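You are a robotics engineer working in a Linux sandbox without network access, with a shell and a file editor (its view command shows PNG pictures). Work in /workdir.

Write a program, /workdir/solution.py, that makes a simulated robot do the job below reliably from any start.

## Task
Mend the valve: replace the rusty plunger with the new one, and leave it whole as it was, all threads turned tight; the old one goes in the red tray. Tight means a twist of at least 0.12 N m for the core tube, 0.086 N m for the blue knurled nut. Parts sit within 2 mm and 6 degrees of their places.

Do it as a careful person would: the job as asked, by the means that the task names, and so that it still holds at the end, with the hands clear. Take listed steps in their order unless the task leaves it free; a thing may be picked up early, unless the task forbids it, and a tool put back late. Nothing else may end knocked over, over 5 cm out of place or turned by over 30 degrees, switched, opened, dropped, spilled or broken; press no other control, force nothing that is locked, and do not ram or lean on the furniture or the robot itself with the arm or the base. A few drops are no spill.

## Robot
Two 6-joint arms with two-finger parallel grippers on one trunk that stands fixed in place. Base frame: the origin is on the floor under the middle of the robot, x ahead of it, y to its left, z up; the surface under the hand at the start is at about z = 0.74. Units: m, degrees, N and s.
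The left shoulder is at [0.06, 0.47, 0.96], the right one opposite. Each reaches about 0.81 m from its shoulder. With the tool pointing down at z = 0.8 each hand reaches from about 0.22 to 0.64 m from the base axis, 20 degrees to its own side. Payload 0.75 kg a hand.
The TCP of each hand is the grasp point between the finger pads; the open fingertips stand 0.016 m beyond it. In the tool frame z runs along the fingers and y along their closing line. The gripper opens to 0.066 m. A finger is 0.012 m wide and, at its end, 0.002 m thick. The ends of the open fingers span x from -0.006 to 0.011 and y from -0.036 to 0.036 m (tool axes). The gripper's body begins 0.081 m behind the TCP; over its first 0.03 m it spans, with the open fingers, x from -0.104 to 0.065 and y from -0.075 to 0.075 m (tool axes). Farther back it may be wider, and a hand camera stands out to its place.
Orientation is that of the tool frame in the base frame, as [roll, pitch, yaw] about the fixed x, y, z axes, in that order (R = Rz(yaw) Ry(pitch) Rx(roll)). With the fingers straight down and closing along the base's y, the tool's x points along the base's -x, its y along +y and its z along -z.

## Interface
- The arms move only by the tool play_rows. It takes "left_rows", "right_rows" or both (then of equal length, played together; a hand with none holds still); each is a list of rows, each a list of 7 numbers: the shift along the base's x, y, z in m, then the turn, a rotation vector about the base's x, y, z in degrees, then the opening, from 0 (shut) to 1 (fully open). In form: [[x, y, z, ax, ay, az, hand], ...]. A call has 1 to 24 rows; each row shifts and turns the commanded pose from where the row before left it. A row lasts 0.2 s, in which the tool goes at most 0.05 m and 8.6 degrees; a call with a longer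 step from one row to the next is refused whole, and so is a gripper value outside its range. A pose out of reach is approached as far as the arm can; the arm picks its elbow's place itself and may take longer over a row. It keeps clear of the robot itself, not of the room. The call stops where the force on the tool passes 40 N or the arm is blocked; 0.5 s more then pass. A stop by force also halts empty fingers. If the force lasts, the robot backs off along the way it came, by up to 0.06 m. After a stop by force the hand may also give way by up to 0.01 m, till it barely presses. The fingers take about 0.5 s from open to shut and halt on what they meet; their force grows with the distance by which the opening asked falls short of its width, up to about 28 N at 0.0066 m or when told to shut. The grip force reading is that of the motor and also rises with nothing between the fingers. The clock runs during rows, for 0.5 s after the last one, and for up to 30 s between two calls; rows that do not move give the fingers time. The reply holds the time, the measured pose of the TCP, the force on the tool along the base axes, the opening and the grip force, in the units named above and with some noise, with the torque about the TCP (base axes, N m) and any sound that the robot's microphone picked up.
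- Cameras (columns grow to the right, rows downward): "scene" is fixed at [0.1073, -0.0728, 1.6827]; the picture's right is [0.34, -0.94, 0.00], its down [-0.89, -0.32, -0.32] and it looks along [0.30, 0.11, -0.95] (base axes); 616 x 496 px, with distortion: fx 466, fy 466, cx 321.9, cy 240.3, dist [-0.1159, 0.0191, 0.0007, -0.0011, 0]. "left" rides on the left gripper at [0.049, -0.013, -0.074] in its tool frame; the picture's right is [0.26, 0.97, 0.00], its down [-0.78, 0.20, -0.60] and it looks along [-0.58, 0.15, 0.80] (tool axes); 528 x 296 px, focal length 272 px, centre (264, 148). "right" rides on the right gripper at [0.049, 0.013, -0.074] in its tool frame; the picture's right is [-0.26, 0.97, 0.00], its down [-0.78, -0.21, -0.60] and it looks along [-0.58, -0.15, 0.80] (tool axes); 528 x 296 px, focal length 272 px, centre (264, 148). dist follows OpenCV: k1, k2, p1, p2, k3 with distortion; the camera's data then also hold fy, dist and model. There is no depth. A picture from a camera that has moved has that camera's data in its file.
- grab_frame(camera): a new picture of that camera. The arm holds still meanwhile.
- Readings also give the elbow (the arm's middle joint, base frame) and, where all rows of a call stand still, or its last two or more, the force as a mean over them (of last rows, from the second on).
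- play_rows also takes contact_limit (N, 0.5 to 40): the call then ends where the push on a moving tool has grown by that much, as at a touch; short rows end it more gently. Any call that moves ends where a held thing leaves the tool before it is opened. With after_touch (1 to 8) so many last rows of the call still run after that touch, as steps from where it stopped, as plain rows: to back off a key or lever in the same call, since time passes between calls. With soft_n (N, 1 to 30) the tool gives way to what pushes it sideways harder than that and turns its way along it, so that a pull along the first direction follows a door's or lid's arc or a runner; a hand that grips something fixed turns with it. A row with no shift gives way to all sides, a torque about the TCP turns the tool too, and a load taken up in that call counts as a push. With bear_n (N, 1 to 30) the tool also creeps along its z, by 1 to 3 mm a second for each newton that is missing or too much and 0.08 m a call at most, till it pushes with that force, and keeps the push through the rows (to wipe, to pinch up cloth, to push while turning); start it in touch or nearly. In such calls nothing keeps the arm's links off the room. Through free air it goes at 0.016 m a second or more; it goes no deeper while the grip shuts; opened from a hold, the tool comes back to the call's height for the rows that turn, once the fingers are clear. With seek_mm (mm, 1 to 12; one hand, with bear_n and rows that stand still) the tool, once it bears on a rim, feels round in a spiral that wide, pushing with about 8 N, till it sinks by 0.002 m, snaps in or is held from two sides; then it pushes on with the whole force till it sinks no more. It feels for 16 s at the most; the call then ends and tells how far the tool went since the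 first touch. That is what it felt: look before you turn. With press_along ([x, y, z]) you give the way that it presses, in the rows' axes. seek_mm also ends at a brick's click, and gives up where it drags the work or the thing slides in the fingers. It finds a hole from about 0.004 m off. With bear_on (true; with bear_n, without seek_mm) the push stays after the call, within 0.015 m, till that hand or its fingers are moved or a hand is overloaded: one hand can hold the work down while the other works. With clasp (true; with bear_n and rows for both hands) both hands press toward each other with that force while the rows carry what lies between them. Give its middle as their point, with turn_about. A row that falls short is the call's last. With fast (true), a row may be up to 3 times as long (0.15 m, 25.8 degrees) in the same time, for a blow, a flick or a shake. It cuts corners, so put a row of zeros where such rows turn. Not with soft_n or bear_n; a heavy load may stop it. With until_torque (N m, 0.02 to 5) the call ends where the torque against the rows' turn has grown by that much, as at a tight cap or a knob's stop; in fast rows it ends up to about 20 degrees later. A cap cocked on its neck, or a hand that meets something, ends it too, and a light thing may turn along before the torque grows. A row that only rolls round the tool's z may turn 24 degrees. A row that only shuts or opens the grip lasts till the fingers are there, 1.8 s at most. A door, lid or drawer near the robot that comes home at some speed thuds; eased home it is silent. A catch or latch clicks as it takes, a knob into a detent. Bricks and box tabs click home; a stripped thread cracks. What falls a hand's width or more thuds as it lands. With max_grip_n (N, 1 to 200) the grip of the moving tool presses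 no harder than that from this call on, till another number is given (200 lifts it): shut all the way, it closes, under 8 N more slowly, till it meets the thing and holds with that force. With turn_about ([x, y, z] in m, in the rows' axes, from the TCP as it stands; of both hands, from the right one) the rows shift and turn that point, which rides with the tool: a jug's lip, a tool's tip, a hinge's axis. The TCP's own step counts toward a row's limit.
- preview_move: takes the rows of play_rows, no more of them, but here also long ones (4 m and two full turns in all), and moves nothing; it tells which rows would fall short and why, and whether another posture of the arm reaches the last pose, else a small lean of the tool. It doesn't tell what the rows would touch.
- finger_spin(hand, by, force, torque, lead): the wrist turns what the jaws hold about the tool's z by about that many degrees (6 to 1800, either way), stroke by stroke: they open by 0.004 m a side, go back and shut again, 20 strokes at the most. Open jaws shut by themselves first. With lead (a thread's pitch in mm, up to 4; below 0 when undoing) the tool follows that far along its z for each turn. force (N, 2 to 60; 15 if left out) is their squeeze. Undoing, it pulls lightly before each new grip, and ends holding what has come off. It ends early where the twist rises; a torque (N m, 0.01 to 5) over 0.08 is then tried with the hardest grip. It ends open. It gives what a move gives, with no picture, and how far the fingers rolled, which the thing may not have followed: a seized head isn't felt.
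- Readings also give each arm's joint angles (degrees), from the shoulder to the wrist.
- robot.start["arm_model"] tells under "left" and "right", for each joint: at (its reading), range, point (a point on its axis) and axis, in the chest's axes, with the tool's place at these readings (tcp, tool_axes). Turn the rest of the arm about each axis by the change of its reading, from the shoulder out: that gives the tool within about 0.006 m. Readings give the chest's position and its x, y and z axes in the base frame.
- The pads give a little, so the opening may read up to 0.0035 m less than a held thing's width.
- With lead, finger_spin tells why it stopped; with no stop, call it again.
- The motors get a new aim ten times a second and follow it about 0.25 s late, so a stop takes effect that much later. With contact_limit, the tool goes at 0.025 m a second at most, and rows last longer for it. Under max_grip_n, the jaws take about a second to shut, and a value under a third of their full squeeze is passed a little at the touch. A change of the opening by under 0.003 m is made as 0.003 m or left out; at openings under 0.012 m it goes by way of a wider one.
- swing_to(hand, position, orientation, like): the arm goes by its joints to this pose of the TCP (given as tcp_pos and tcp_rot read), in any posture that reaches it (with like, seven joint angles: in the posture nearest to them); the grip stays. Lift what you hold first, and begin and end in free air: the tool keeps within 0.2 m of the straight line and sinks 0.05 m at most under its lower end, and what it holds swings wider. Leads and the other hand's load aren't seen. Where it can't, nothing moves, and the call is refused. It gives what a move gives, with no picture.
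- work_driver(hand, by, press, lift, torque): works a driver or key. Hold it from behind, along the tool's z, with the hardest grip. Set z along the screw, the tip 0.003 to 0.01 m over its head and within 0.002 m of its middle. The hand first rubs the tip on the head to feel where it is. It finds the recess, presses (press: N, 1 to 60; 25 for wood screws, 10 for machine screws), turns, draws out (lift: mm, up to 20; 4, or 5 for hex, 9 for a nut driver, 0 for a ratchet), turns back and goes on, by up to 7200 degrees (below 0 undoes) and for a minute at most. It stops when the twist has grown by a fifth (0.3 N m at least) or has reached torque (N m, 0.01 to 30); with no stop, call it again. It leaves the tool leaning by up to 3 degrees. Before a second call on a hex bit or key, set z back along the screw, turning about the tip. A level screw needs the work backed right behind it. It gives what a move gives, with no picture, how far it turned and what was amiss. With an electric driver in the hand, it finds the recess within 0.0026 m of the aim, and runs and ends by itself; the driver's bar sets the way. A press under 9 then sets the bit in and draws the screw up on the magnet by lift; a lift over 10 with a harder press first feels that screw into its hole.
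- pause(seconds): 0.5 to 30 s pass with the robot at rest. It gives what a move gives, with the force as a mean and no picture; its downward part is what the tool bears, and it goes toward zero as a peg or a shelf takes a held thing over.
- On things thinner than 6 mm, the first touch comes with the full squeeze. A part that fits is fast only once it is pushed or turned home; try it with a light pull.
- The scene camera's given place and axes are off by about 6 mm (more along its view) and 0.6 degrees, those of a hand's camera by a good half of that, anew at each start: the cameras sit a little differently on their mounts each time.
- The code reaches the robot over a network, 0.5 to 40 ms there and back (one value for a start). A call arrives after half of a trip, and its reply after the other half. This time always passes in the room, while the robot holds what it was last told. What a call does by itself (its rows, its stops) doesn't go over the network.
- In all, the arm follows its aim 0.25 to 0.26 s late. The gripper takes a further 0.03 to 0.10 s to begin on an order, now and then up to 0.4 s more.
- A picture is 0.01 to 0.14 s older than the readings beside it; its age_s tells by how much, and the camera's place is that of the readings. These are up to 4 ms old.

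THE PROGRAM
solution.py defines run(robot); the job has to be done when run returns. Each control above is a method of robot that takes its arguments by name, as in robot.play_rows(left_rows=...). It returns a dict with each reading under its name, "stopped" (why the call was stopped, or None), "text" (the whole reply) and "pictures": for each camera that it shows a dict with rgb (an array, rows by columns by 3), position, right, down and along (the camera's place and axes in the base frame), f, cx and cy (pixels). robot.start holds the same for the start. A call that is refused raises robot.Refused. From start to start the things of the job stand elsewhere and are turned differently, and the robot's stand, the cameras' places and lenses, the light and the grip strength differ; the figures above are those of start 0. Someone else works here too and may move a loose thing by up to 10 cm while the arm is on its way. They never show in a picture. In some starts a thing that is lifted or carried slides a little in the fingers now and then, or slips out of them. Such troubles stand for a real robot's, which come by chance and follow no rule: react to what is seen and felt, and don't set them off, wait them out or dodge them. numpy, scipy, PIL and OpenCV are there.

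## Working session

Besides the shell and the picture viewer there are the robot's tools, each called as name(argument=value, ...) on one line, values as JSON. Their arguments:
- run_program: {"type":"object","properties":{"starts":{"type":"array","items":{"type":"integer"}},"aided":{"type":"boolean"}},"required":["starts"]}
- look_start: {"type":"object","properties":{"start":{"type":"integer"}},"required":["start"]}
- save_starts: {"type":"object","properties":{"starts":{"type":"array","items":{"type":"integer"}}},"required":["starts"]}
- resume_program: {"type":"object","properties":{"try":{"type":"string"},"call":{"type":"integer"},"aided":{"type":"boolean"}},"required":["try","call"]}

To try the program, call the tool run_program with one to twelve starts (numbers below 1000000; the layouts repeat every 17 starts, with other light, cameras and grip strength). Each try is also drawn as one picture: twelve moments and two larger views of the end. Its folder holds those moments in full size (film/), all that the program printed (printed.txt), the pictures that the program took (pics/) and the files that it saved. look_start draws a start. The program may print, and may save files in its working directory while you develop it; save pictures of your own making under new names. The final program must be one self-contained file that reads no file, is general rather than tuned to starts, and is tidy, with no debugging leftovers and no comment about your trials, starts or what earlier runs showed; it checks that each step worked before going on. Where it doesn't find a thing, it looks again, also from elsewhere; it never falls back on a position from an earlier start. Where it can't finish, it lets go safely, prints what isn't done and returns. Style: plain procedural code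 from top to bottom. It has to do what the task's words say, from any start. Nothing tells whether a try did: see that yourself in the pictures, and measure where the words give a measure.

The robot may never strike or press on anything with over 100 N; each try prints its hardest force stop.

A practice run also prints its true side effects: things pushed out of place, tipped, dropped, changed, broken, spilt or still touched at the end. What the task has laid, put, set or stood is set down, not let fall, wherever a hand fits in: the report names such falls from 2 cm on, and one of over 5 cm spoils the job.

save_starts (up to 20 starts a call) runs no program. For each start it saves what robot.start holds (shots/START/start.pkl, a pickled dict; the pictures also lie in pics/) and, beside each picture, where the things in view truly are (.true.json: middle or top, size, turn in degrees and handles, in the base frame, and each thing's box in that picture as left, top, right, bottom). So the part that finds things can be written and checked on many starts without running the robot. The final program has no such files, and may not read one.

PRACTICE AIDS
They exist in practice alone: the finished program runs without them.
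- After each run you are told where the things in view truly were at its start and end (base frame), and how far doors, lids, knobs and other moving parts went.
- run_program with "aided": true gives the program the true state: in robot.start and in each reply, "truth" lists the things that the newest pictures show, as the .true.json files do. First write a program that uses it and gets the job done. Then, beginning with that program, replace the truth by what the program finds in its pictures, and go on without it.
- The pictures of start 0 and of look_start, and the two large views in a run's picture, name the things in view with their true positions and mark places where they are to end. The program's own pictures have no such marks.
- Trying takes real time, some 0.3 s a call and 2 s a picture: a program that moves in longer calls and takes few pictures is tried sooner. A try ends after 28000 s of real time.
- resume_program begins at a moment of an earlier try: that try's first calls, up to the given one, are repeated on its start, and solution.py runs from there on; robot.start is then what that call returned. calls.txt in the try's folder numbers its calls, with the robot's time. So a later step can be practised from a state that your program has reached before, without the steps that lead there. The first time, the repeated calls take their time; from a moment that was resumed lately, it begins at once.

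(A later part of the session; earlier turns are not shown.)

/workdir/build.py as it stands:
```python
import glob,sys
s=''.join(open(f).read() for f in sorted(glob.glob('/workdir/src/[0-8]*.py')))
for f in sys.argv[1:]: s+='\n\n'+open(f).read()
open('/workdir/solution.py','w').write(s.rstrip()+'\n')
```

run_program(starts=[94,95,102,103,104,105,106,107,109,111,113,114], aided=true)

```text
start 94: the program ran to its end; ended at 1944 s after 1311 calls; force stops 0; side effects: none; picture: runs/051_start94/film.png
truly, at the start (base frame, m): new plunger middle [0.358, 0.055, 0.763], turned -42.0 degrees; black coil middle [0.425, 0.001, 0.834], turned -90.0 degrees; core tube middle [0.425, 0.005, 0.83], turned -90.0 degrees; blue knurled nut middle [0.425, 0.005, 0.86], turned -90.0 degrees; reject tray top [0.508, -0.123, 0.744], turned 121.0 degrees; plunger holder middle [0.395, -0.185, 0.75], turned -90.0 degrees; red tray middle [0.508, -0.123, 0.752], turned 121.0 degrees; red lead middle [0.333, -0.461, 0.745]; blue lead middle [0.363, -0.473, 0.746]
truly, at the end (base frame, m): black coil middle [0.425, 0.001, 0.834], turned -89.0 degrees; core tube middle [0.425, 0.005, 0.83], turned -119.0 degrees; blue knurled nut middle [0.425, 0.005, 0.86], turned -146.0 degrees; rusty plunger middle [0.499, -0.106, 0.767], turned -60.0 degrees; reject tray top [0.508, -0.123, 0.744], turned 121.0 degrees; red tray middle [0.508, -0.123, 0.752], turned 121.0 degrees; plunger holder middle [0.395, -0.185, 0.75], turned -90.0 degrees; red lead middle [0.333, -0.461, 0.745]; blue lead middle [0.363, -0.473, 0.746]; valve leaflet middle [0.74, -0.074, 0.873], turned -83.0 degrees; blue plug middle [0.386, -0.523, 0.747], turned -90.0 degrees; red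 plug middle [0.386, -0.569, 0.747], turned -90.0 degrees
Setback: induced drop of coil in park/put_down
Setback: stopped in row 3 (left hand): the held thing left the tool; the commanded pose is now the measured one
Setback: induced drop of spring in park/is_clear
Setback: the nut is not where it was
The valve is mended.

start 95: the program ran to its end; ended at 1420 s after 1031 calls; force stops 0; side effects: none; picture: runs/051_start95/film.png
truly, at the start (base frame, m): new plunger middle [0.277, 0.113, 0.763], turned 133.0 degrees; black coil middle [0.425, 0.151, 0.834], turned -90.0 degrees; core tube middle [0.425, 0.155, 0.83], turned -90.0 degrees; blue knurled nut middle [0.425, 0.155, 0.86], turned -90.0 degrees; reject tray top [0.504, 0.019, 0.744], turned -129.0 degrees; plunger holder middle [0.395, -0.035, 0.75], turned -90.0 degrees; red tray middle [0.504, 0.019, 0.752], turned -129.0 degrees; red lead middle [0.333, -0.311, 0.745]; blue lead middle [0.363, -0.323, 0.746]; blue plug middle [0.386, -0.373, 0.747], turned -90.0 degrees; red plug middle [0.386, -0.419, 0.747], turned -90.0 degrees
truly, at the end (base frame, m): black coil middle [0.425, 0.152, 0.834], turned -89.0 degrees; core tube middle [0.425, 0.155, 0.83], turned 14.0 degrees; blue knurled nut middle [0.425, 0.155, 0.86], turned -48.0 degrees; red tray middle [0.504, 0.019, 0.752], turned -129.0 degrees; red lead middle [0.333, -0.311, 0.745]; blue lead middle [0.363, -0.323, 0.746]; blue plug middle [0.386, -0.373, 0.747], turned -90.0 degrees; plunger holder middle [0.395, -0.035, 0.75], turned -90.0 degrees; red plug middle [0.386, -0.419, 0.747], turned -90.0 degrees; valve leaflet middle [0.739, 0.079, 0.873], turned -86.0 degrees
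Setback: the core tube is not where it was
The valve is mended.

start 102: the program ran to its end; ended at 1369 s after 822 calls; force stops 0; side effects: new plunger on the floor; picture: runs/051_start102/film.png
truly, at the start (base frame, m): new plunger middle [0.305, -0.085, 0.763], turned 8.0 degrees; black coil middle [0.425, 0.101, 0.834], turned -90.0 degrees; core tube middle [0.425, 0.105, 0.83], turned -90.0 degrees; blue knurled nut middle [0.425, 0.105, 0.86], turned -90.0 degrees; reject tray top [0.524, 0.091, 0.744], turned 9.0 degrees; plunger holder middle [0.395, -0.085, 0.75], turned -90.0 degrees; red tray middle [0.524, 0.091, 0.752], turned 9.0 degrees; red lead middle [0.333, -0.361, 0.745]; blue lead middle [0.363, -0.373, 0.746]; blue plug middle [0.386, -0.423, 0.747], turned -90.0 degrees; valve leaflet middle [0.727, 0.028, 0.873], turned -96.0 degrees
truly, at the end (base frame, m): plunger spring middle [0.291, 0.1, 0.748], turned -105.0 degrees; black coil middle [0.324, 0.015, 0.76], turned -59.0 degrees; core tube middle [0.318, 0.187, 0.774], turned -135.0 degrees; blue knurled nut middle [0.421, 0.24, 0.747], turned 176.0 degrees; rusty plunger middle [0.527, 0.089, 0.767], turned -90.0 degrees; reject tray top [0.524, 0.091, 0.744], turned 9.0 degrees; red tray middle [0.524, 0.091, 0.752], turned 9.0 degrees; valve leaflet middle [0.727, 0.028, 0.873], turned -96.0 degrees; plunger holder middle [0.395, -0.085, 0.75], turned -90.0 degrees; red lead middle [0.333, -0.361, 0.745]; blue lead middle [0.363, -0.373, 0.746]; blue plug middle [0.386, -0.423, 0.747], turned -90.0 degrees; red plug middle [0.386, -0.469, 0.747], turned -90.0 degrees
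Setback: induced drop of rusty plunger in put_down/lower
Setback: induced drop of new plunger in refit/insert
Setback: the hand can't get at the new plunger
Setback: the new plunger is nowhere to be seen

start 103: the program ran to its end; ended at 1978 s after 1267 calls; force stops 0; side effects: none; picture: runs/051_start103/film.png
truly, at the start (base frame, m): new plunger middle [0.475, 0.166, 0.763], turned -125.0 degrees; black coil middle [0.375, 0.151, 0.834], turned -90.0 degrees; core tube middle [0.375, 0.155, 0.83], turned -90.0 degrees; blue knurled nut middle [0.375, 0.155, 0.86], turned -90.0 degrees; reject tray top [0.449, 0.016, 0.744], turned -129.0 degrees; plunger holder middle [0.345, -0.035, 0.75], turned -90.0 degrees; red tray middle [0.449, 0.016, 0.752], turned -129.0 degrees; red lead middle [0.283, -0.311, 0.745]; blue lead middle [0.313, -0.323, 0.746]; valve leaflet middle [0.673, 0.138, 0.873], turned -94.0 degrees; blue plug middle [0.336, -0.373, 0.747], turned -90.0 degrees
truly, at the end (base frame, m): black coil middle [0.375, 0.151, 0.834], turned -88.0 degrees; core tube middle [0.375, 0.155, 0.83], turned 29.0 degrees; blue knurled nut middle [0.375, 0.155, 0.86], turned -43.0 degrees; rusty plunger middle [0.45, 0.012, 0.767], turned 172.0 degrees; reject tray top [0.449, 0.016, 0.744], turned -129.0 degrees; red tray middle [0.449, 0.016, 0.752], turned -129.0 degrees; blue lead middle [0.313, -0.323, 0.746]; blue plug middle [0.336, -0.373, 0.747], turned -90.0 degrees; red lead middle [0.283, -0.311, 0.745]; valve leaflet middle [0.673, 0.138, 0.873], turned -94.0 degrees; red plug middle [0.336, -0.419, 0.747], turned -90.0 degrees; plunger holder middle [0.345, -0.035, 0.75], turned -90.0 degrees
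Setback: induced drop of nut in park/put_down
Setback: induced drop of coil in park/is_clear
Setback: stopped in row 1 (left hand): the held thing left the tool; the commanded pose is now the measured one
The valve is mended.

start 104: the program ran to its end; ended at 790 s after 544 calls; force stops 0; side effects: none; picture: runs/051_start104/film.png
truly, at the start (base frame, m): new plunger middle [0.322, -0.046, 0.763], turned 172.0 degrees; black coil middle [0.375, 0.201, 0.834], turned -90.0 degrees; core tube middle [0.375, 0.205, 0.83], turned -90.0 degrees; blue knurled nut middle [0.375, 0.205, 0.86], turned -90.0 degrees; reject tray top [0.448, 0.064, 0.744], turned 149.0 degrees; plunger holder middle [0.345, 0.015, 0.75], turned -90.0 degrees; red tray middle [0.448, 0.064, 0.752], turned 149.0 degrees; red lead middle [0.283, -0.261, 0.745]; blue lead middle [0.313, -0.273, 0.746]; blue plug middle [0.336, -0.323, 0.747], turned -90.0 degrees; valve leaflet middle [0.666, 0.244, 0.873], turned -81.0 degrees; red plug middle [0.336, -0.369, 0.747], turned -90.0 degrees
truly, at the end (base frame, m): new plunger middle [0.322, -0.046, 0.763], turned 172.0 degrees; black coil middle [0.277, 0.103, 0.76], turned -45.0 degrees; core tube middle [0.375, 0.205, 0.831], turned -147.0 degrees; blue knurled nut middle [0.373, 0.339, 0.747], turned -134.0 degrees; red tray middle [0.448, 0.064, 0.752], turned 149.0 degrees; plunger holder middle [0.345, 0.015, 0.75], turned -90.0 degrees; valve leaflet middle [0.666, 0.244, 0.873], turned -81.0 degrees; blue plug middle [0.336, -0.323, 0.747], turned -90.0 degrees; red plug middle [0.336, -0.369, 0.747], turned -90.0 degrees; blue lead middle [0.313, -0.273, 0.746]; red lead middle [0.283, -0.261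, 0.745]
Setback: the fingers didn't get a proper grip on the nut
Setback: the fingers didn't get a proper grip on the nut
Setback: the fingers didn't get a proper grip on the nut
Setback: the fingers didn't get a proper grip on the nut
Setback: induced drop of nut in put_down/lower
Setback: the fingers didn't get a proper grip on the core tube
Setback: the fingers didn't get a proper grip on the core tube
Setback: the fingers didn't get a proper grip on the core tube
Setback: the fingers didn't get a proper grip on the core tube
Setback: the fingers didn't get a proper grip on the core tube

start 105: the program ran to its end; ended at 1459 s after 1069 calls; force stops 0; side effects: none; picture: runs/051_start105/film.png
truly, at the start (base frame, m): new plunger middle [0.307, 0.2, 0.763], turned 118.0 degrees; black coil middle [0.375, 0.201, 0.834], turned -90.0 degrees; core tube middle [0.375, 0.205, 0.83], turned -90.0 degrees; blue knurled nut middle [0.375, 0.205, 0.86], turned -90.0 degrees; reject tray top [0.446, 0.058, 0.744], turned 113.0 degrees; plunger holder middle [0.345, 0.015, 0.75], turned -90.0 degrees; red tray middle [0.446, 0.058, 0.752], turned 113.0 degrees; red lead middle [0.283, -0.261, 0.745]; blue lead middle [0.313, -0.273, 0.746]; blue plug middle [0.336, -0.323, 0.747], turned -90.0 degrees
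truly, at the end (base frame, m): black coil middle [0.375, 0.201, 0.834], turned -89.0 degrees; core tube middle [0.375, 0.205, 0.83], turned 40.0 degrees; blue knurled nut middle [0.375, 0.205, 0.86], turned -47.0 degrees; rusty plunger middle [0.445, 0.057, 0.767], turned -88.0 degrees; reject tray top [0.446, 0.058, 0.744], turned 113.0 degrees; red tray middle [0.446, 0.058, 0.752], turned 113.0 degrees; blue plug middle [0.336, -0.323, 0.747], turned -90.0 degrees; red plug middle [0.336, -0.369, 0.747], turned -90.0 degrees; blue lead middle [0.313, -0.273, 0.746]; red lead middle [0.283, -0.261, 0.745]; valve leaflet middle [0.678, 0.197, 0.873], turned -99.0 degrees; plunger holder middle [0.345, 0.015, 0.75], turned -90.0 degrees
Setback: induced drop of nut in park/put_down
Setback: induced drop of core tube in park/put_down
Setback: the core tube met something on its way down
The valve is mended.

start 106: the program ran to its end; ended at 1825 s after 1209 calls; force stops 0; side effects: none; picture: runs/051_start106/film.png
truly, at the start (base frame, m): new plunger middle [0.396, 0.103, 0.763], turned -76.0 degrees; black coil middle [0.425, 0.201, 0.834], turned -90.0 degrees; core tube middle [0.425, 0.205, 0.83], turned -90.0 degrees; blue knurled nut middle [0.425, 0.205, 0.86], turned -90.0 degrees; reject tray top [0.515, 0.015, 0.744], turned -90.0 degrees; plunger holder middle [0.395, 0.015, 0.75], turned -90.0 degrees; red tray middle [0.515, 0.015, 0.752], turned -90.0 degrees; red lead middle [0.333, -0.261, 0.745]; blue lead middle [0.363, -0.273, 0.746]; blue plug middle [0.386, -0.323, 0.747], turned -90.0 degrees; red plug middle [0.386, -0.369, 0.747], turned -90.0 degrees; valve leaflet middle [0.686, 0.196, 0.873], turned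 -93.0 degrees
truly, at the end (base frame, m): black coil middle [0.425, 0.201, 0.834], turned -89.0 degrees; core tube middle [0.425, 0.205, 0.83], turned 27.0 degrees; blue knurled nut middle [0.425, 0.205, 0.86], turned -46.0 degrees; rusty plunger middle [0.517, 0.014, 0.767], turned -122.0 degrees; reject tray top [0.515, 0.015, 0.744], turned -90.0 degrees; valve leaflet middle [0.686, 0.196, 0.873], turned -93.0 degrees; red lead middle [0.333, -0.261, 0.745]; plunger holder middle [0.395, 0.015, 0.75], turned -90.0 degrees; blue plug middle [0.386, -0.323, 0.747], turned -90.0 degrees; blue lead middle [0.363, -0.273, 0.746]; red plug middle [0.386, -0.369, 0.747], turned -90.0 degrees; red tray middle [0.515, 0.015, 0.752], turned -90.0 degrees
Setback: induced drop of nut in park/put_down
Setback: induced drop of coil in park/put_down
The valve is mended.

start 107: the program ran to its end; ended at 2579 s after 2004 calls; force stops 0; side effects: valve coil is still touched; picture: runs/051_start107/film.png
truly, at the start (base frame, m): new plunger middle [0.349, 0.132, 0.771], turned 76.0 degrees; black coil middle [0.37, 0.16, 0.834], turned -45.0 degrees; core tube middle [0.368, 0.163, 0.83], turned -45.0 degrees; blue knurled nut middle [0.368, 0.163, 0.86], turned -45.0 degrees; reject tray top [0.53, 0.074, 0.744], turned 128.0 degrees; plunger holder middle [0.481, 0.007, 0.75], turned -45.0 degrees; red tray middle [0.53, 0.074, 0.752], turned 128.0 degrees; valve leaflet middle [0.558, 0.388, 0.873], turned -31.0 degrees
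truly, at the end (base frame, m): black coil middle [0.37, 0.16, 0.834], turned -45.0 degrees; core tube middle [0.368, 0.163, 0.83], turned 76.0 degrees; blue knurled nut middle [0.368, 0.163, 0.862], turned 136.0 degrees; rusty plunger middle [0.531, 0.072, 0.767], turned -43.0 degrees; reject tray top [0.53, 0.074, 0.744], turned 128.0 degrees; red tray middle [0.53, 0.074, 0.752], turned 128.0 degrees; plunger holder middle [0.481, 0.007, 0.75], turned -45.0 degrees; valve leaflet middle [0.558, 0.388, 0.873], turned -31.0 degrees
Setback: the fingers missed the coil
Setback: induced drop of spring in park/put_down
Setback: induced drop of new plunger in park/is_clear
Setback: the fingers missed the coil
Setback: the fingers missed the coil
Setback: the nut doesn't come tight
Setback: the fingers missed the coil
Setback: the fingers missed the coil
Setback: the fingers missed the coil
Setback: the fingers missed the coil

start 109: the program ran to its end; ended at 1323 s after 798 calls; force stops 0; side effects: none; picture: runs/051_start109/film.png
truly, at the start (base frame, m): new plunger middle [0.236, -0.053, 0.763], turned 177.0 degrees; black coil middle [0.375, 0.051, 0.834], turned -90.0 degrees; core tube middle [0.375, 0.055, 0.83], turned -90.0 degrees; blue knurled nut middle [0.375, 0.055, 0.86], turned -90.0 degrees; reject tray top [0.459, -0.047, 0.744], turned 59.0 degrees; plunger holder middle [0.345, -0.135, 0.75], turned -90.0 degrees; red tray middle [0.459, -0.047, 0.752], turned 59.0 degrees
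truly, at the end (base frame, m): new plunger middle [0.375, 0.055, 0.805], turned 105.0 degrees; plunger spring middle [0.225, -0.115, 0.746], turned -116.0 degrees; black coil middle [0.483, 0.137, 0.759], turned -45.0 degrees; core tube middle [0.301, 0.183, 0.774], turned -136.0 degrees; blue knurled nut middle [0.377, 0.189, 0.747], turned -180.0 degrees; rusty plunger middle [0.456, -0.047, 0.767], turned -76.0 degrees; reject tray top [0.459, -0.047, 0.744], turned 59.0 degrees; plunger holder middle [0.345, -0.135, 0.75], turned -90.0 degrees; red tray middle [0.459, -0.047, 0.752], turned 59.0 degrees; red lead middle [0.283, -0.411, 0.745]; blue lead middle [0.313, -0.423, 0.746]; blue plug middle [0.336, -0.473, 0.747], turned -90.0 degrees; red plug middle [0.336, -0.519, 0.747], turned -90.0 degrees; valve leaflet middle [0.697, -0.052, 0.873], turned -92.0 degrees
Setback: induced drop of coil in park/put_down
Setback: induced drop of spring in park/is_clear
Setback: the hand can't get at the spring
Setback: the hand can't get at the spring
Setback: the hand can't get at the spring
Setback: the hand can't get at the spring
Setback: the hand can't get at the spring
Setback: the hand can't get at the spring
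Setback: the hand can't get at the spring
Setback: the hand can't get at the spring

start 111: the program ran to its end; ended at 1044 s after 681 calls; force stops 0; side effects: none; picture: runs/051_start111/film.png
truly, at the start (base frame, m): new plunger middle [0.358, 0.055, 0.763], turned -42.0 degrees; black coil middle [0.425, 0.001, 0.834], turned -90.0 degrees; core tube middle [0.425, 0.005, 0.83], turned -90.0 degrees; blue knurled nut middle [0.425, 0.005, 0.86], turned -90.0 degrees; reject tray top [0.508, -0.123, 0.744], turned 121.0 degrees; plunger holder middle [0.395, -0.185, 0.75], turned -90.0 degrees; red tray middle [0.508, -0.123, 0.752], turned 121.0 degrees
truly, at the end (base frame, m): new plunger middle [0.358, 0.055, 0.763], turned -42.0 degrees; plunger spring middle [0.457, 0.061, 0.756], turned -81.0 degrees; black coil middle [0.325, 0.108, 0.76], turned -58.0 degrees; core tube middle [0.363, 0.166, 0.754], turned 179.0 degrees; blue knurled nut middle [0.423, 0.138, 0.747], turned -124.0 degrees; rusty plunger middle [0.425, 0.005, 0.805], turned -89.0 degrees; red tray middle [0.508, -0.123, 0.752], turned 121.0 degrees; valve leaflet middle [0.739, -0.074, 0.873], turned -83.0 degrees; red lead middle [0.333, -0.461, 0.745]; blue lead middle [0.363, -0.473, 0.746]; plunger holder middle [0.395, -0.185, 0.75], turned -90.0 degrees; blue plug middle [0.386, -0.523, 0.747], turned -90.0 degrees; red plug middle [0.386, -0.569, 0.747], turned -90.0 degrees
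Setback: induced drop of core tube in park/put_down
Setback: the core tube met something on its way down
Setback: the core tube met something on its way down
Setback: the core tube met something on its way down
Setback: the core tube met something on its way down
Setback: the core tube met something on its way down
Setback: the core tube met something on its way down
Setback: the core tube met something on its way down
Setback: the core tube met something on its way down
Setback: induced drop of spring in park/is_clear

start 113: the program ran to its end; ended at 1450 s after 1056 calls; force stops 0; side effects: none; picture: runs/051_start113/film.png
truly, at the start (base frame, m): new plunger middle [0.456, 0.086, 0.763], turned -62.0 degrees; black coil middle [0.375, 0.051, 0.834], turned -90.0 degrees; core tube middle [0.375, 0.055, 0.83], turned -90.0 degrees; blue knurled nut middle [0.375, 0.055, 0.86], turned -90.0 degrees; reject tray top [0.449, -0.067, 0.744], turned 91.0 degrees; plunger holder middle [0.345, -0.135, 0.75], turned -90.0 degrees; red tray middle [0.449, -0.067, 0.752], turned 91.0 degrees; valve leaflet middle [0.678, -0.028, 0.873], turned -88.0 degrees; red lead middle [0.283, -0.411, 0.745]; blue lead middle [0.313, -0.423, 0.746]; blue plug middle [0.336, -0.473, 0.747], turned -90.0 degrees
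truly, at the end (base frame, m): black coil middle [0.375, 0.051, 0.834], turned -88.0 degrees; core tube middle [0.375, 0.055, 0.83], turned 15.0 degrees; blue knurled nut middle [0.375, 0.055, 0.86], turned -62.0 degrees; rusty plunger middle [0.449, -0.067, 0.767], turned -46.0 degrees; reject tray top [0.449, -0.067, 0.744], turned 91.0 degrees; red tray middle [0.449, -0.067, 0.752], turned 91.0 degrees; plunger holder middle [0.345, -0.135, 0.75], turned -90.0 degrees; red lead middle [0.283, -0.411, 0.745]; blue lead middle [0.313, -0.423, 0.746]; valve leaflet middle [0.678, -0.028, 0.873], turned -88.0 degrees; blue plug middle [0.336, -0.473, 0.747], turned -90.0 degrees; red plug middle [0.336, -0.519, 0.747], turned -90.0 degrees
Setback: induced drop of coil in park/put_down
Setback: induced drop of spring in refit/insert
The valve is mended.

start 114: the program ran to its end; ended at 1488 s after 1074 calls; force stops 0; side effects: none; picture: runs/051_start114/film.png
truly, at the start (base frame, m): new plunger middle [0.358, 0.293, 0.747], turned -89.0 degrees; black coil middle [0.425, 0.251, 0.834], turned -90.0 degrees; core tube middle [0.425, 0.255, 0.83], turned -90.0 degrees; blue knurled nut middle [0.425, 0.255, 0.86], turned -90.0 degrees; reject tray top [0.491, 0.087, 0.744], turned 96.0 degrees; blue lead middle [0.363, -0.223, 0.746]; red lead middle [0.333, -0.211, 0.745]; wiring chart middle [0.734, -0.345, 0.873], turned -90.0 degrees; valve leaflet middle [0.69, 0.208, 0.873], turned -102.0 degrees; red tray middle [0.491, 0.087, 0.752], turned 96.0 degrees
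truly, at the end (base frame, m): black coil middle [0.425, 0.251, 0.834], turned -88.0 degrees; core tube middle [0.425, 0.255, 0.83], turned 45.0 degrees; blue knurled nut middle [0.425, 0.255, 0.86], turned -77.0 degrees; rusty plunger middle [0.492, 0.087, 0.767], turned -120.0 degrees; reject tray top [0.491, 0.087, 0.744], turned 96.0 degrees; valve leaflet middle [0.69, 0.208, 0.873], turned -102.0 degrees; red tray middle [0.491, 0.087, 0.752], turned 96.0 degrees; red plug middle [0.386, -0.319, 0.747], turned -90.0 degrees; plunger holder middle [0.395, 0.065, 0.75], turned -90.0 degrees; blue plug middle [0.386, -0.273, 0.747], turned -90.0 degrees; blue lead middle [0.363, -0.223, 0.746]; red lead middle [0.333, -0.211, 0.745]
Setback: induced drop of core tube in park/is_clear
Setback: induced drop of spring in put_down/lower
The valve is mended.
```

```bash
cd /workdir && python build.py devlog.py && wc -l src/*.py && cat sb.sh lg.sh && ls runs | tail -15
```

```text
  159 src/10_geometry.py
   61 src/15_models.py
  196 src/20_vision.py
  340 src/30_arm.py
  273 src/40_bench.py
  317 src/50_finding.py
  356 src/60_handling.py
  118 src/70_threads.py
  144 src/80_job.py
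 1964 total
#!/bin/bash
# sb.sh run [context]: what led to each setback
./lg.sh $1 '> survey' 5000 | grep -v -e '^ *!' -e '> take' -e '> fetch' -e '> refit' -e '> free_hand' -e '> rebuild' | grep -B${2:-7} "#####" | sed 's/^ *//; s/; the commanded pose is now the measured one//'
#!/bin/bash
# lg.sh run [from-pattern] [lines]
f=/workdir/runs/$1/dev.txt
sed -n "/${2:-survey}/,\$p" $f | grep -v '^ *\. ' | grep -v -e 'look ' -e settle -e '> lower' -e '= valve' -e '< grip_thread' -e 'shut_on.*True'| head -${3:-60} | cut -c1-150
049_start97
049_start98
050_start95
051_start102
051_start103
051_start104
051_start105
051_start106
051_start107
051_start109
051_start111
051_start113
051_start114
051_start94
051_start95
```

```bash
cd /workdir && cat src/10_geometry.py src/15_models.py src/20_vision.py
```

```text
"""Mend the solenoid valve: strip it, bin the rusty plunger, fit the new one and rebuild it.

Lengths are in m and angles in radians unless a name says otherwise. A pose is a 4 x 4 matrix.
"""
from types import SimpleNamespace

import cv2
import numpy as np
from scipy.optimize import least_squares
from scipy.spatial import ConvexHull
from scipy.spatial.transform import Rotation

MM = 0.001
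DEG = np.pi / 180
X, Y, Z = np.eye(3)
TABLE = 0.74  # about; the valve's sightings refine it


class Setback(Exception):
    """A step has not worked, and has to be done afresh."""


# ---------------------------------------------------------------- poses

def unit(v):
    return v / np.maximum(np.linalg.norm(v, axis=-1, keepdims=True), 1e-12)


def pose(position=(0, 0, 0), turn=(0, 0, 0)):
    """The pose at a position, turned by a rotation vector or matrix."""
    result = np.eye(4)
    result[:3, :3] = turn if np.ndim(turn) == 2 else cv2.Rodrigues(np.array(turn, float))[0]
    result[:3, 3] = position
    return result


def inverse(frame):
    return pose(-frame[:3, :3].T @ frame[:3, 3], frame[:3, :3].T)


def place(frame, points):
    return np.asarray(points) @ frame[:3, :3].T + frame[:3, 3]


def nudged(frame, step):
    """The frame shifted by step[:3] and turned about its own origin by step[3:], in outer axes."""
    return pose(frame[:3, 3] + step[:3], pose(turn=step[3:])[:3, :3] @ frame[:3, :3])


def shifted(frame, shift):
    return pose(frame[:3, 3] + shift, frame[:3, :3])


def step_between(start, end):
    """The step that nudges one pose into another."""
    turn = Rotation.from_matrix(end[:3, :3] @ start[:3, :3].T).as_rotvec()
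    return np.r_[end[:3, 3] - start[:3, 3], turn]


def heading(vector):
    return np.arctan2(vector[1], vector[0])


def level(angle):
    return np.array([np.cos(angle), np.sin(angle), 0.0])


def wrapped(angle):
    return (angle + np.pi) % (2 * np.pi) - np.pi


# ---------------------------------------------------------------- solids

def polygon(across, sides=32):
    """A regular outline, given by its width across the flats; with many sides, a circle."""
    angles = (np.arange(sides) + 0.5) * 2 * np.pi / sides
    return np.c_[np.cos(angles), np.sin(angles)] * across / 2 / np.cos(np.pi / sides)


def rectangle(length, width, radius=0.0):
    corners = np.array([[1, 1], [-1, 1], [-1, -1], [1, -1]]) * [length / 2 - radius, width / 2 - radius]
    if not radius:
        return corners
    angles = (np.arange(4)[:, None] + np.linspace(0, 1, 6)) * np.pi / 2
    return (corners[:, None] + radius * np.stack([np.cos(angles), np.sin(angles)], -1)).reshape(-1, 2)


def hull(points):
    """A convex solid that can hide things but has no edges to be fitted."""
    planes = np.unique(ConvexHull(points).equations.round(7), axis=0)
    return SimpleNamespace(corners=np.array(points), planes=planes, backdrop=False)


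def prism(outline, bottom, top, frame=np.eye(4), bore=None, rims=(0, 1)):
    """A convex outline drawn out along z, in mm, with the rim of a bore on its ends."""
    outline, ends = np.array(outline) * MM, np.array([bottom, top]) * MM
    solid = hull(place(frame, [[*corner, z] for corner in outline for z in ends]))
    solid.outline, solid.ends, solid.frame, solid.rims = outline, ends, frame, rims
    solid.bore = bore
    return solid


def moved(solids, frame):
    """The solids, as things that hide others, at a pose."""
    back = inverse(frame)
    return [SimpleNamespace(corners=place(frame, solid.corners), planes=solid.planes @ back, backdrop=solid.backdrop)
            for solid in solids]


def hidden(points, eye, solids, margin):
    """Which points lie behind one of the solids, each grown by the margin."""
    covered = np.zeros(len(points), bool)
    for solid in solids:
        start = solid.planes[:, :3] @ eye + solid.planes[:, 3] - margin
        slope = (points - eye) @ solid.planes[:, :3].T
        crossing = -start / np.where(abs(slope) < 1e-12, 1e-12, slope)
        enter = np.where(slope < 0, crossing, 0).max(1)
        leave = np.where(slope >= 0, crossing, 1).min(1)
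        covered |= enter < np.minimum(leave, 1)
    return covered


def rim_samples(outline, spacing):
    """Points along an outline, with its direction and the number of the side at each."""
    sides = np.roll(outline, -1, 0) - outline
    lengths = np.linalg.norm(sides, axis=1)
    count = max(8, int(lengths.sum() / spacing))
    along = (np.arange(count) + 0.5) * lengths.sum() / count
    side = np.searchsorted(np.cumsum(lengths), along)
    part = (along - np.cumsum(lengths)[side]) / lengths[side] + 1
    return outline[side] + sides[side] * part[:, None], unit(sides)[side], side


def prism_edges(solid, eye, spacing):
    """Points and directions of the edges that a prism turns to the eye."""
    eye = place(inverse(solid.frame), eye)
    sides = unit(np.roll(solid.outline, -1, 0) - solid.outline)
    facing = ((eye[:2] - solid.outline) * np.c_[sides[:, 1], -sides[:, 0]]).sum(1) > 0
    points, directions = [np.zeros((0, 3))], [np.zeros((0, 3))]
    for end in solid.rims:
        z = solid.ends[end]
        face_seen = (eye[2] > z) == bool(end)
        rim, tangent, side = rim_samples(solid.outline, spacing)
        rims = [(rim[facing[side] | face_seen], tangent[facing[side] | face_seen])]
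        if face_seen and solid.bore is not None:
            rims.append(rim_samples(polygon(solid.bore * MM), spacing)[:2])
        for rim, tangent in rims:
            points.append(np.c_[rim, np.full(len(rim), z)])
            directions.append(np.c_[tangent, np.zeros(len(rim))])
    sharp = (sides * np.roll(sides, 1, 0)).sum(1) < 0.8
    before = np.roll(facing, 1)
    count = max(1, int(np.ptp(solid.ends) / spacing))
    heights = solid.ends[0] + (np.arange(count) + 0.5) * np.ptp(solid.ends) / count
    for corner in solid.outline[(facing != before) | (sharp & facing)]:
        points.append(np.c_[np.tile(corner, (count, 1)), heights])
        directions.append(np.tile(Z, (count, 1)))
    return place(solid.frame, np.concatenate(points)), np.concatenate(directions) @ solid.frame[:3, :3].T


# ---------------------------------------------------------------- the parts, each with its origin under its axis

def port(side):
    frame = pose([0, 0, 30.5 * MM], Y * side * np.pi / 2)
    return [prism(polygon(26, 6), 25, 38, frame, rims=[0]), prism(polygon(30, 6), 38, 54, frame),
            prism(polygon(22), 54, 60, frame)]


def backdrop(solids):
    """Mark solids as ones that other things may rest on and show against."""
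    for solid in solids:
        solid.backdrop = True
    return solids


def tray():
    """The tray's outlines, which are solid only in its floor, and its four walls."""
    outlines = [prism(rectangle(100, 76, 10), 0, 24), prism(rectangle(94, 70, 7), 23.8, 24, rims=[1])]
    for outline in outlines:
        outline.planes = prism(rectangle(98, 74, 10), 0, 4).planes
    walls = [rectangle(2.5, 62) + [side * 48.5, 0] for side in (1, -1)]
    walls += [rectangle(86, 2.5) + [0, side * 36.5] for side in (1, -1)]
    return backdrop(outlines + [hull(prism(wall, 0, 23.5).corners) for wall in walls])


PLATE = backdrop([prism(rectangle(140, 80), 0, 7.5)])
BODY = ([prism(rectangle(50, 46, 6), 8, 62, bore=27.5)] + PLATE + port(1) + port(-1)
        + [prism(polygon(8.5), 8, 10.7, pose([x * MM, y * MM, 0]), rims=[1]) for x in (-59, 59) for y in (-29, 29)])
NUT = [prism(polygon(28), 2.4, 12.2), prism(polygon(26.5), 12.2, 13.1, bore=10.3, rims=[1]),
       prism(polygon(19.9), 0, 2.4, bore=11.3, rims=[0])]
COIL = [prism(rectangle(38.5, 38.5, 7), 0, 39, bore=19), prism(rectangle(7, 26) + [22.5, 0], 7.5, 34),
        prism(rectangle(24, 23) + [0, 20], 19.2, 19.3, pose(turn=X * np.pi / 2), rims=[1])]  # body, connector, label
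TUBE = [prism(polygon(17.6), 18, 56), prism(polygon(9.8), 56, 66.7, rims=[1]), prism(polygon(36, 6), 7, 18),
        prism(polygon(26), 0, 6.8, rims=[0])]
SPRING = [prism(polygon(12.1), 0, 16, bore=9.2)]
PLUNGER = [prism(polygon(13.5), 11.4, 37.7), prism(polygon(8.6), 37.8, 44.6, rims=[1]), prism(polygon(13.5), 0, 11.4)]
TRAY = tray()
HOLDER = [prism(rectangle(48, 48), 0, 4), prism(polygon(27), 4, 19, bore=14.5)]
PLATFORM = hull([[x, y, z] for x in (-0.2, 0.185) for y in (-0.62, 0.62) for z in (0.78, 0.85)])  # the arms' own base


def stacked(solids, frame):
    """The solids of a part as they sit at a pose in another part's frame."""
    return [prism(s.outline / MM, *(s.ends / MM), frame @ s.frame, s.bore, s.rims) for s in solids]


def finger(side, opening, shape=(3.6, 5.0, 0.35, 0.095, 0.2, 0.45, 0.0)):
    """One finger in the tool's frame, with the three edges of its outline round the tip."""
    middle, half, far_x, far_y, near_x, near_y, thick = shape
    flip, out = np.array([1, side, 1]) * MM, np.array([0, opening / 2 / MM, 0])
    far, near = np.array([middle - half, 0, 16]), np.array([middle + half, thick, 16])
    up_far, up_near = np.array([-far_x, far_y, -1]), np.array([near_x, near_y, -1])
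    solid = hull((np.array([far, near, near + [0, 0.5, 0], far + 75 * up_far, far + 75 * up_far + [0, 22, 0],
                            near + 75 * up_near, near + 75 * up_near * [1, 0.2, 1]]) + out) * flip)
    lines = [(far + 3 * up_far, far + 36 * up_far, 18), (near + 2 * up_near, near + 24 * up_near, 18),
             (0.8 * far + 0.2 * near, 0.2 * far + 0.8 * near, 8)]
    solid.wires = (np.concatenate([(np.linspace(a, b, n) + out) * flip for a, b, n in lines]),
                   np.concatenate([np.tile(unit((b - a) * flip), (n, 1)) for a, b, n in lines]))
    return solid


# ---------------------------------------------------------------- fitting solids to pictures

EDGE_STEP = 14.0  # the step in colour that counts as half an edge


def project(view, points):
    """Pixel positions of points; those behind the camera land far outside the picture."""
    local = place(inverse(view.camera), points)
    flat = local[..., :2] / np.maximum(local[..., 2:], 1e-3)
    return flat * view.focal + view.centre


def sight_lines(view, pixels):
    flat = (np.asarray(pixels, float) - view.centre) / view.focal
    return unit(np.concatenate([flat, np.ones_like(flat[..., :1])], -1) @ view.camera[:3, :3].T)


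def on_plane(view, pixels, height):
    """Where the sight lines of pixels meet a level plane."""
    lines, eye = sight_lines(view, pixels), view.camera[:3, 3]
    return eye + lines * (height - eye[2]) / np.minimum(lines[..., 2:], -1e-3)


def pixel_scale(view, point):
    """Pixels for each metre at a point."""
    return view.focal / np.linalg.norm(point - view.camera[:3, 3])


def in_picture(view, pixels, border=3):
    size = np.array(view.image.shape[1::-1])
    return np.all((pixels >= border) & (pixels <= size - 1 - border), axis=-1)


def sample(image, pixels):
    """The image at a two-dimensional array of pixel positions."""
    return cv2.remap(image, pixels.astype(np.float32), None, cv2.INTER_LINEAR, borderMode=cv2.BORDER_REPLICATE)


def visible_edges(view, solids, frame, spacing_px=4):
    """Edge points of a model that show in a view: in the model's frame, as pixels, and their pixel normals."""
    eye = place(inverse(frame), view.camera[:3, 3])
    spacing = spacing_px * np.linalg.norm(eye - solids[0].corners.mean(0)) / view.focal
    edges = [prism_edges(solid, eye, spacing) for solid in solids if hasattr(solid, "outline")]
    edges += [solid.wires for solid in solids if hasattr(solid, "wires")]
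    points, directions = (np.concatenate(part) for part in zip(*edges))
    pixels = project(view, place(frame, points))
    tangent = unit(project(view, place(frame, points + 1e-4 * directions)) - pixels)
    seen = in_picture(view, pixels) & ~hidden(points, eye, solids, -0.2 * MM)
    seen &= ~hidden(place(frame, points), view.camera[:3, 3], view.blockers, 0.4 * MM)
    return points[seen], pixels[seen], np.c_[-tangent[:, 1], tangent[:, 0]][seen]


def edge_peaks(view, pixels, normals, reach):
    """Offsets and strengths (0 to 1) of the colour edges that cross each normal."""
    offsets = np.arange(-reach - 1.5, reach + 1.6, 0.5)
    lines = pixels[:, None] + normals[:, None] * offsets[:, None]
    aside = np.c_[normals[:, 1], -normals[:, 0]][:, None]
    profile = sum(sample(view.image, lines + k * aside) for k in (-1, 0, 1)) / 3
    slope = np.linalg.norm(profile[:, 3:] - profile[:, :-3], axis=2)
    left, middle, right = slope[:, :-2], slope[:, 1:-1], slope[:, 2:]
    fine = 0.25 * (left - right) / np.minimum(left - 2 * middle + right, -1e-6)
    strength = np.where((middle > left) & (middle >= right), middle ** 2 / (middle ** 2 + EDGE_STEP ** 2), 0)
    return offsets[2:-3] + 0.25 + np.clip(fine, -0.5, 0.5), strength


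def pixel_rates(view, points, normals, origin):
    """How each point's pixel moves along its normal with a step of the model about its origin."""
    local = place(inverse(view.camera), points)
    rate = np.c_[normals, -(normals * local[:, :2]).sum(1) / local[:, 2]] * view.focal / local[:, 2:]
    rate = rate @ view.camera[:3, :3].T
    return np.c_[rate, np.cross(points - origin, rate)]


def fit(views, solids, frame, spread, reach=4.0):
    """Draw a model onto the edges in the views, from a first pose that may be off by the spread (six numbers).

    Gives the pose, the share of the edges that were found, and the information matrix of the pose.
    """
    first, prior = frame, np.diag(1 / np.square(spread))
    for width in np.geomspace(reach, 0.7, 7):
        information, pull, found = np.zeros((6, 6)), np.zeros(6), [np.zeros(0)]
        for view in views:
            points, pixels, normals = visible_edges(view, solids, frame)
            if len(points) < 4:
                continue
            offsets, strength = edge_peaks(view, pixels, normals, 2.5 * width)
            weights = strength * np.exp(-0.5 * (offsets / width) ** 2)
            total = weights.sum(1)
            trust = total / (total + 0.25) / (1 + width ** 2)
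            rates = pixel_rates(view, place(frame, points), normals, frame[:3, 3])
            information += (rates.T * trust) @ rates
            pull += rates.T @ (trust * (weights * offsets).sum(1) / np.maximum(total, 1e-9))
            found.append(weights.max(1))
        frame = nudged(frame, 1.3 * np.linalg.solve(information + prior, pull - prior @ step_between(first, frame)))
    found = np.concatenate(found)
    return SimpleNamespace(pose=frame, score=found.sum() / max(len(found), 40), information=information,
                           count=len(found))


def edge_maps(view):
    """For eight directions, how strongly the picture has an edge across that direction near each pixel."""
    if view.maps is None:
        smooth = cv2.GaussianBlur(view.image, (0, 0), 0.8)
        across, down = (cv2.Sobel(smooth, -1, *order) / 4 for order in ((1, 0), (0, 1)))
        slopes = [np.linalg.norm(across * np.cos(a) + down * np.sin(a), axis=2) for a in np.arange(8) * np.pi / 8]
        maps = [np.maximum(slopes[k] - 1.5 * slopes[(k + 4) % 8], 0) for k in range(8)]
        view.maps = np.array([cv2.GaussianBlur(m ** 2 / (m ** 2 + EDGE_STEP ** 2), (0, 0), 1.2) for m in maps],
                             np.float32)
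    return view.maps


def shift_scores(view, solids, frame, reach):
    """Slide a model's edges over the picture by up to some pixels each way: the score of each shift.

    A thing that mirrors shows false edges, and the table in its sides; there its top is laid over the view's glint too.
    """
    _, pixels, normals = visible_edges(view, solids, frame)
    maps = np.pad(edge_maps(view), ((0, 0), (reach, reach), (reach, reach)))
    bins = np.round(np.arctan2(normals[:, 1], normals[:, 0]) / (np.pi / 8)).astype(int) % 8
    size = 2 * reach + 1
    total = np.zeros((size, size))
    for k, (column, row) in zip(bins, np.round(pixels).astype(int)):
        total += maps[k, row:row + size, column:column + size] / max(len(pixels), 20)
    if view.glint is not None:
        corners = place(frame, np.concatenate([solid.corners for solid in solids]))
        top = silhouette(view, [SimpleNamespace(corners=corners[corners[:, 2] > corners[:, 2].max() - 8 * MM])])
        glint = np.pad(view.glint.astype(np.float32), reach, constant_values=0.3)
        total += 0.8 * cv2.matchTemplate(glint, top.astype(np.float32), cv2.TM_CCORR) / (top.sum() + 1)
    return total


def search(view, solids, frames, reach, slide_level=False):
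    """Each of the poses, slid across the view to where it suits best: (score, pose) pairs, the best first."""
    results = []
    for frame in frames:
        scores = shift_scores(view, solids, frame, reach)
        shift = np.array(np.unravel_index(scores.argmax(), scores.shape))[::-1] - reach
        middle = place(frame, solids[0].corners.mean(0))
        pixel, eye = project(view, middle) + shift, view.camera[:3, 3]
        if slide_level:
            there = on_plane(view, pixel, middle[2])
        else:
            there = eye + sight_lines(view, pixel) * np.linalg.norm(middle - eye)
        results.append((scores.max(), shifted(frame, there - middle)))
    return sorted(results, key=lambda result: -result[0])


def search_jointly(views, solids, frames, offsets, reach=50):
    """Each of the poses, shifted by the offset that best suits all views: (score, pose) pairs, the best first."""
    results = []
    for frame in frames:
        middle = place(frame, solids[0].corners.mean(0))
        scores = sum(sample(shift_scores(view, solids, frame, reach),
                            project(view, middle + offsets[None]) - project(view, middle) + reach) for view in views)
        results.append((scores.max(), shifted(frame, offsets[scores.argmax()])))
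    return sorted(results, key=lambda result: -result[0])


def match(view, solids, frames, reach, spread, slide_level=True):
    """Search from several poses and fit the most promising: the best fit."""
    guesses = [frame for _, frame in search(view, solids, frames, reach, slide_level)[:3]]
    rough = max((fit([view], solids, guess, spread, 5) for guess in guesses), key=lambda found: found.score)
    return fit([view], solids, rough.pose, np.array(spread) / 2, 2.5)


def colours(view):
    """For each pixel, as logarithms: red and blue against green, lightness, and lightness against the surroundings."""
    if view.colours is None:
        red, green, blue = np.moveaxis(np.log(cv2.GaussianBlur(view.image, (0, 0), 1.0) + 8), 2, 0)
        around = np.log(cv2.medianBlur(view.image[..., 1].astype(np.uint8), 31) + np.float32(8))
        view.colours = np.dstack([red - green, blue - green, green, green - around])
    return view.colours


def filled_red(image):
    """The picture's redness with narrow gaps filled, which leaves a spring's outline without its many turns."""
    disc = cv2.getStructuringElement(cv2.MORPH_ELLIPSE, (9, 9))
    return np.dstack([cv2.morphologyEx(image[..., 0] - image[..., 1], cv2.MORPH_CLOSE, disc)] * 3)


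def silhouette(view, solids, grow=0):
    """The pixels that placed solids cover, grown by some pixels."""
    mask = np.zeros(view.image.shape[:2], np.uint8)
    for solid in solids:
        if (place(inverse(view.camera), solid.corners)[:, 2] > 2 * MM).all():
            outline = np.clip(project(view, solid.corners), -5000, 5000).round().astype(np.int32)
            cv2.fillConvexPoly(mask, cv2.convexHull(outline), 1)
    return cv2.dilate(mask, np.ones((2 * grow + 1, 2 * grow + 1))) > 0


def patches(mask, gap):
    """The areas and middles of a mask's patches, rid of specks and joined over gaps, the largest first."""
    mask = cv2.morphologyEx(mask.astype(np.uint8), cv2.MORPH_OPEN, np.ones((3, 3)))
    mask = cv2.morphologyEx(mask, cv2.MORPH_CLOSE, np.ones((gap, gap)))
    _, _, stats, middles = cv2.connectedComponentsWithStats(mask)
    return sorted(zip(stats[1:, cv2.CC_STAT_AREA], middles[1:]), key=lambda patch: -patch[0])
```

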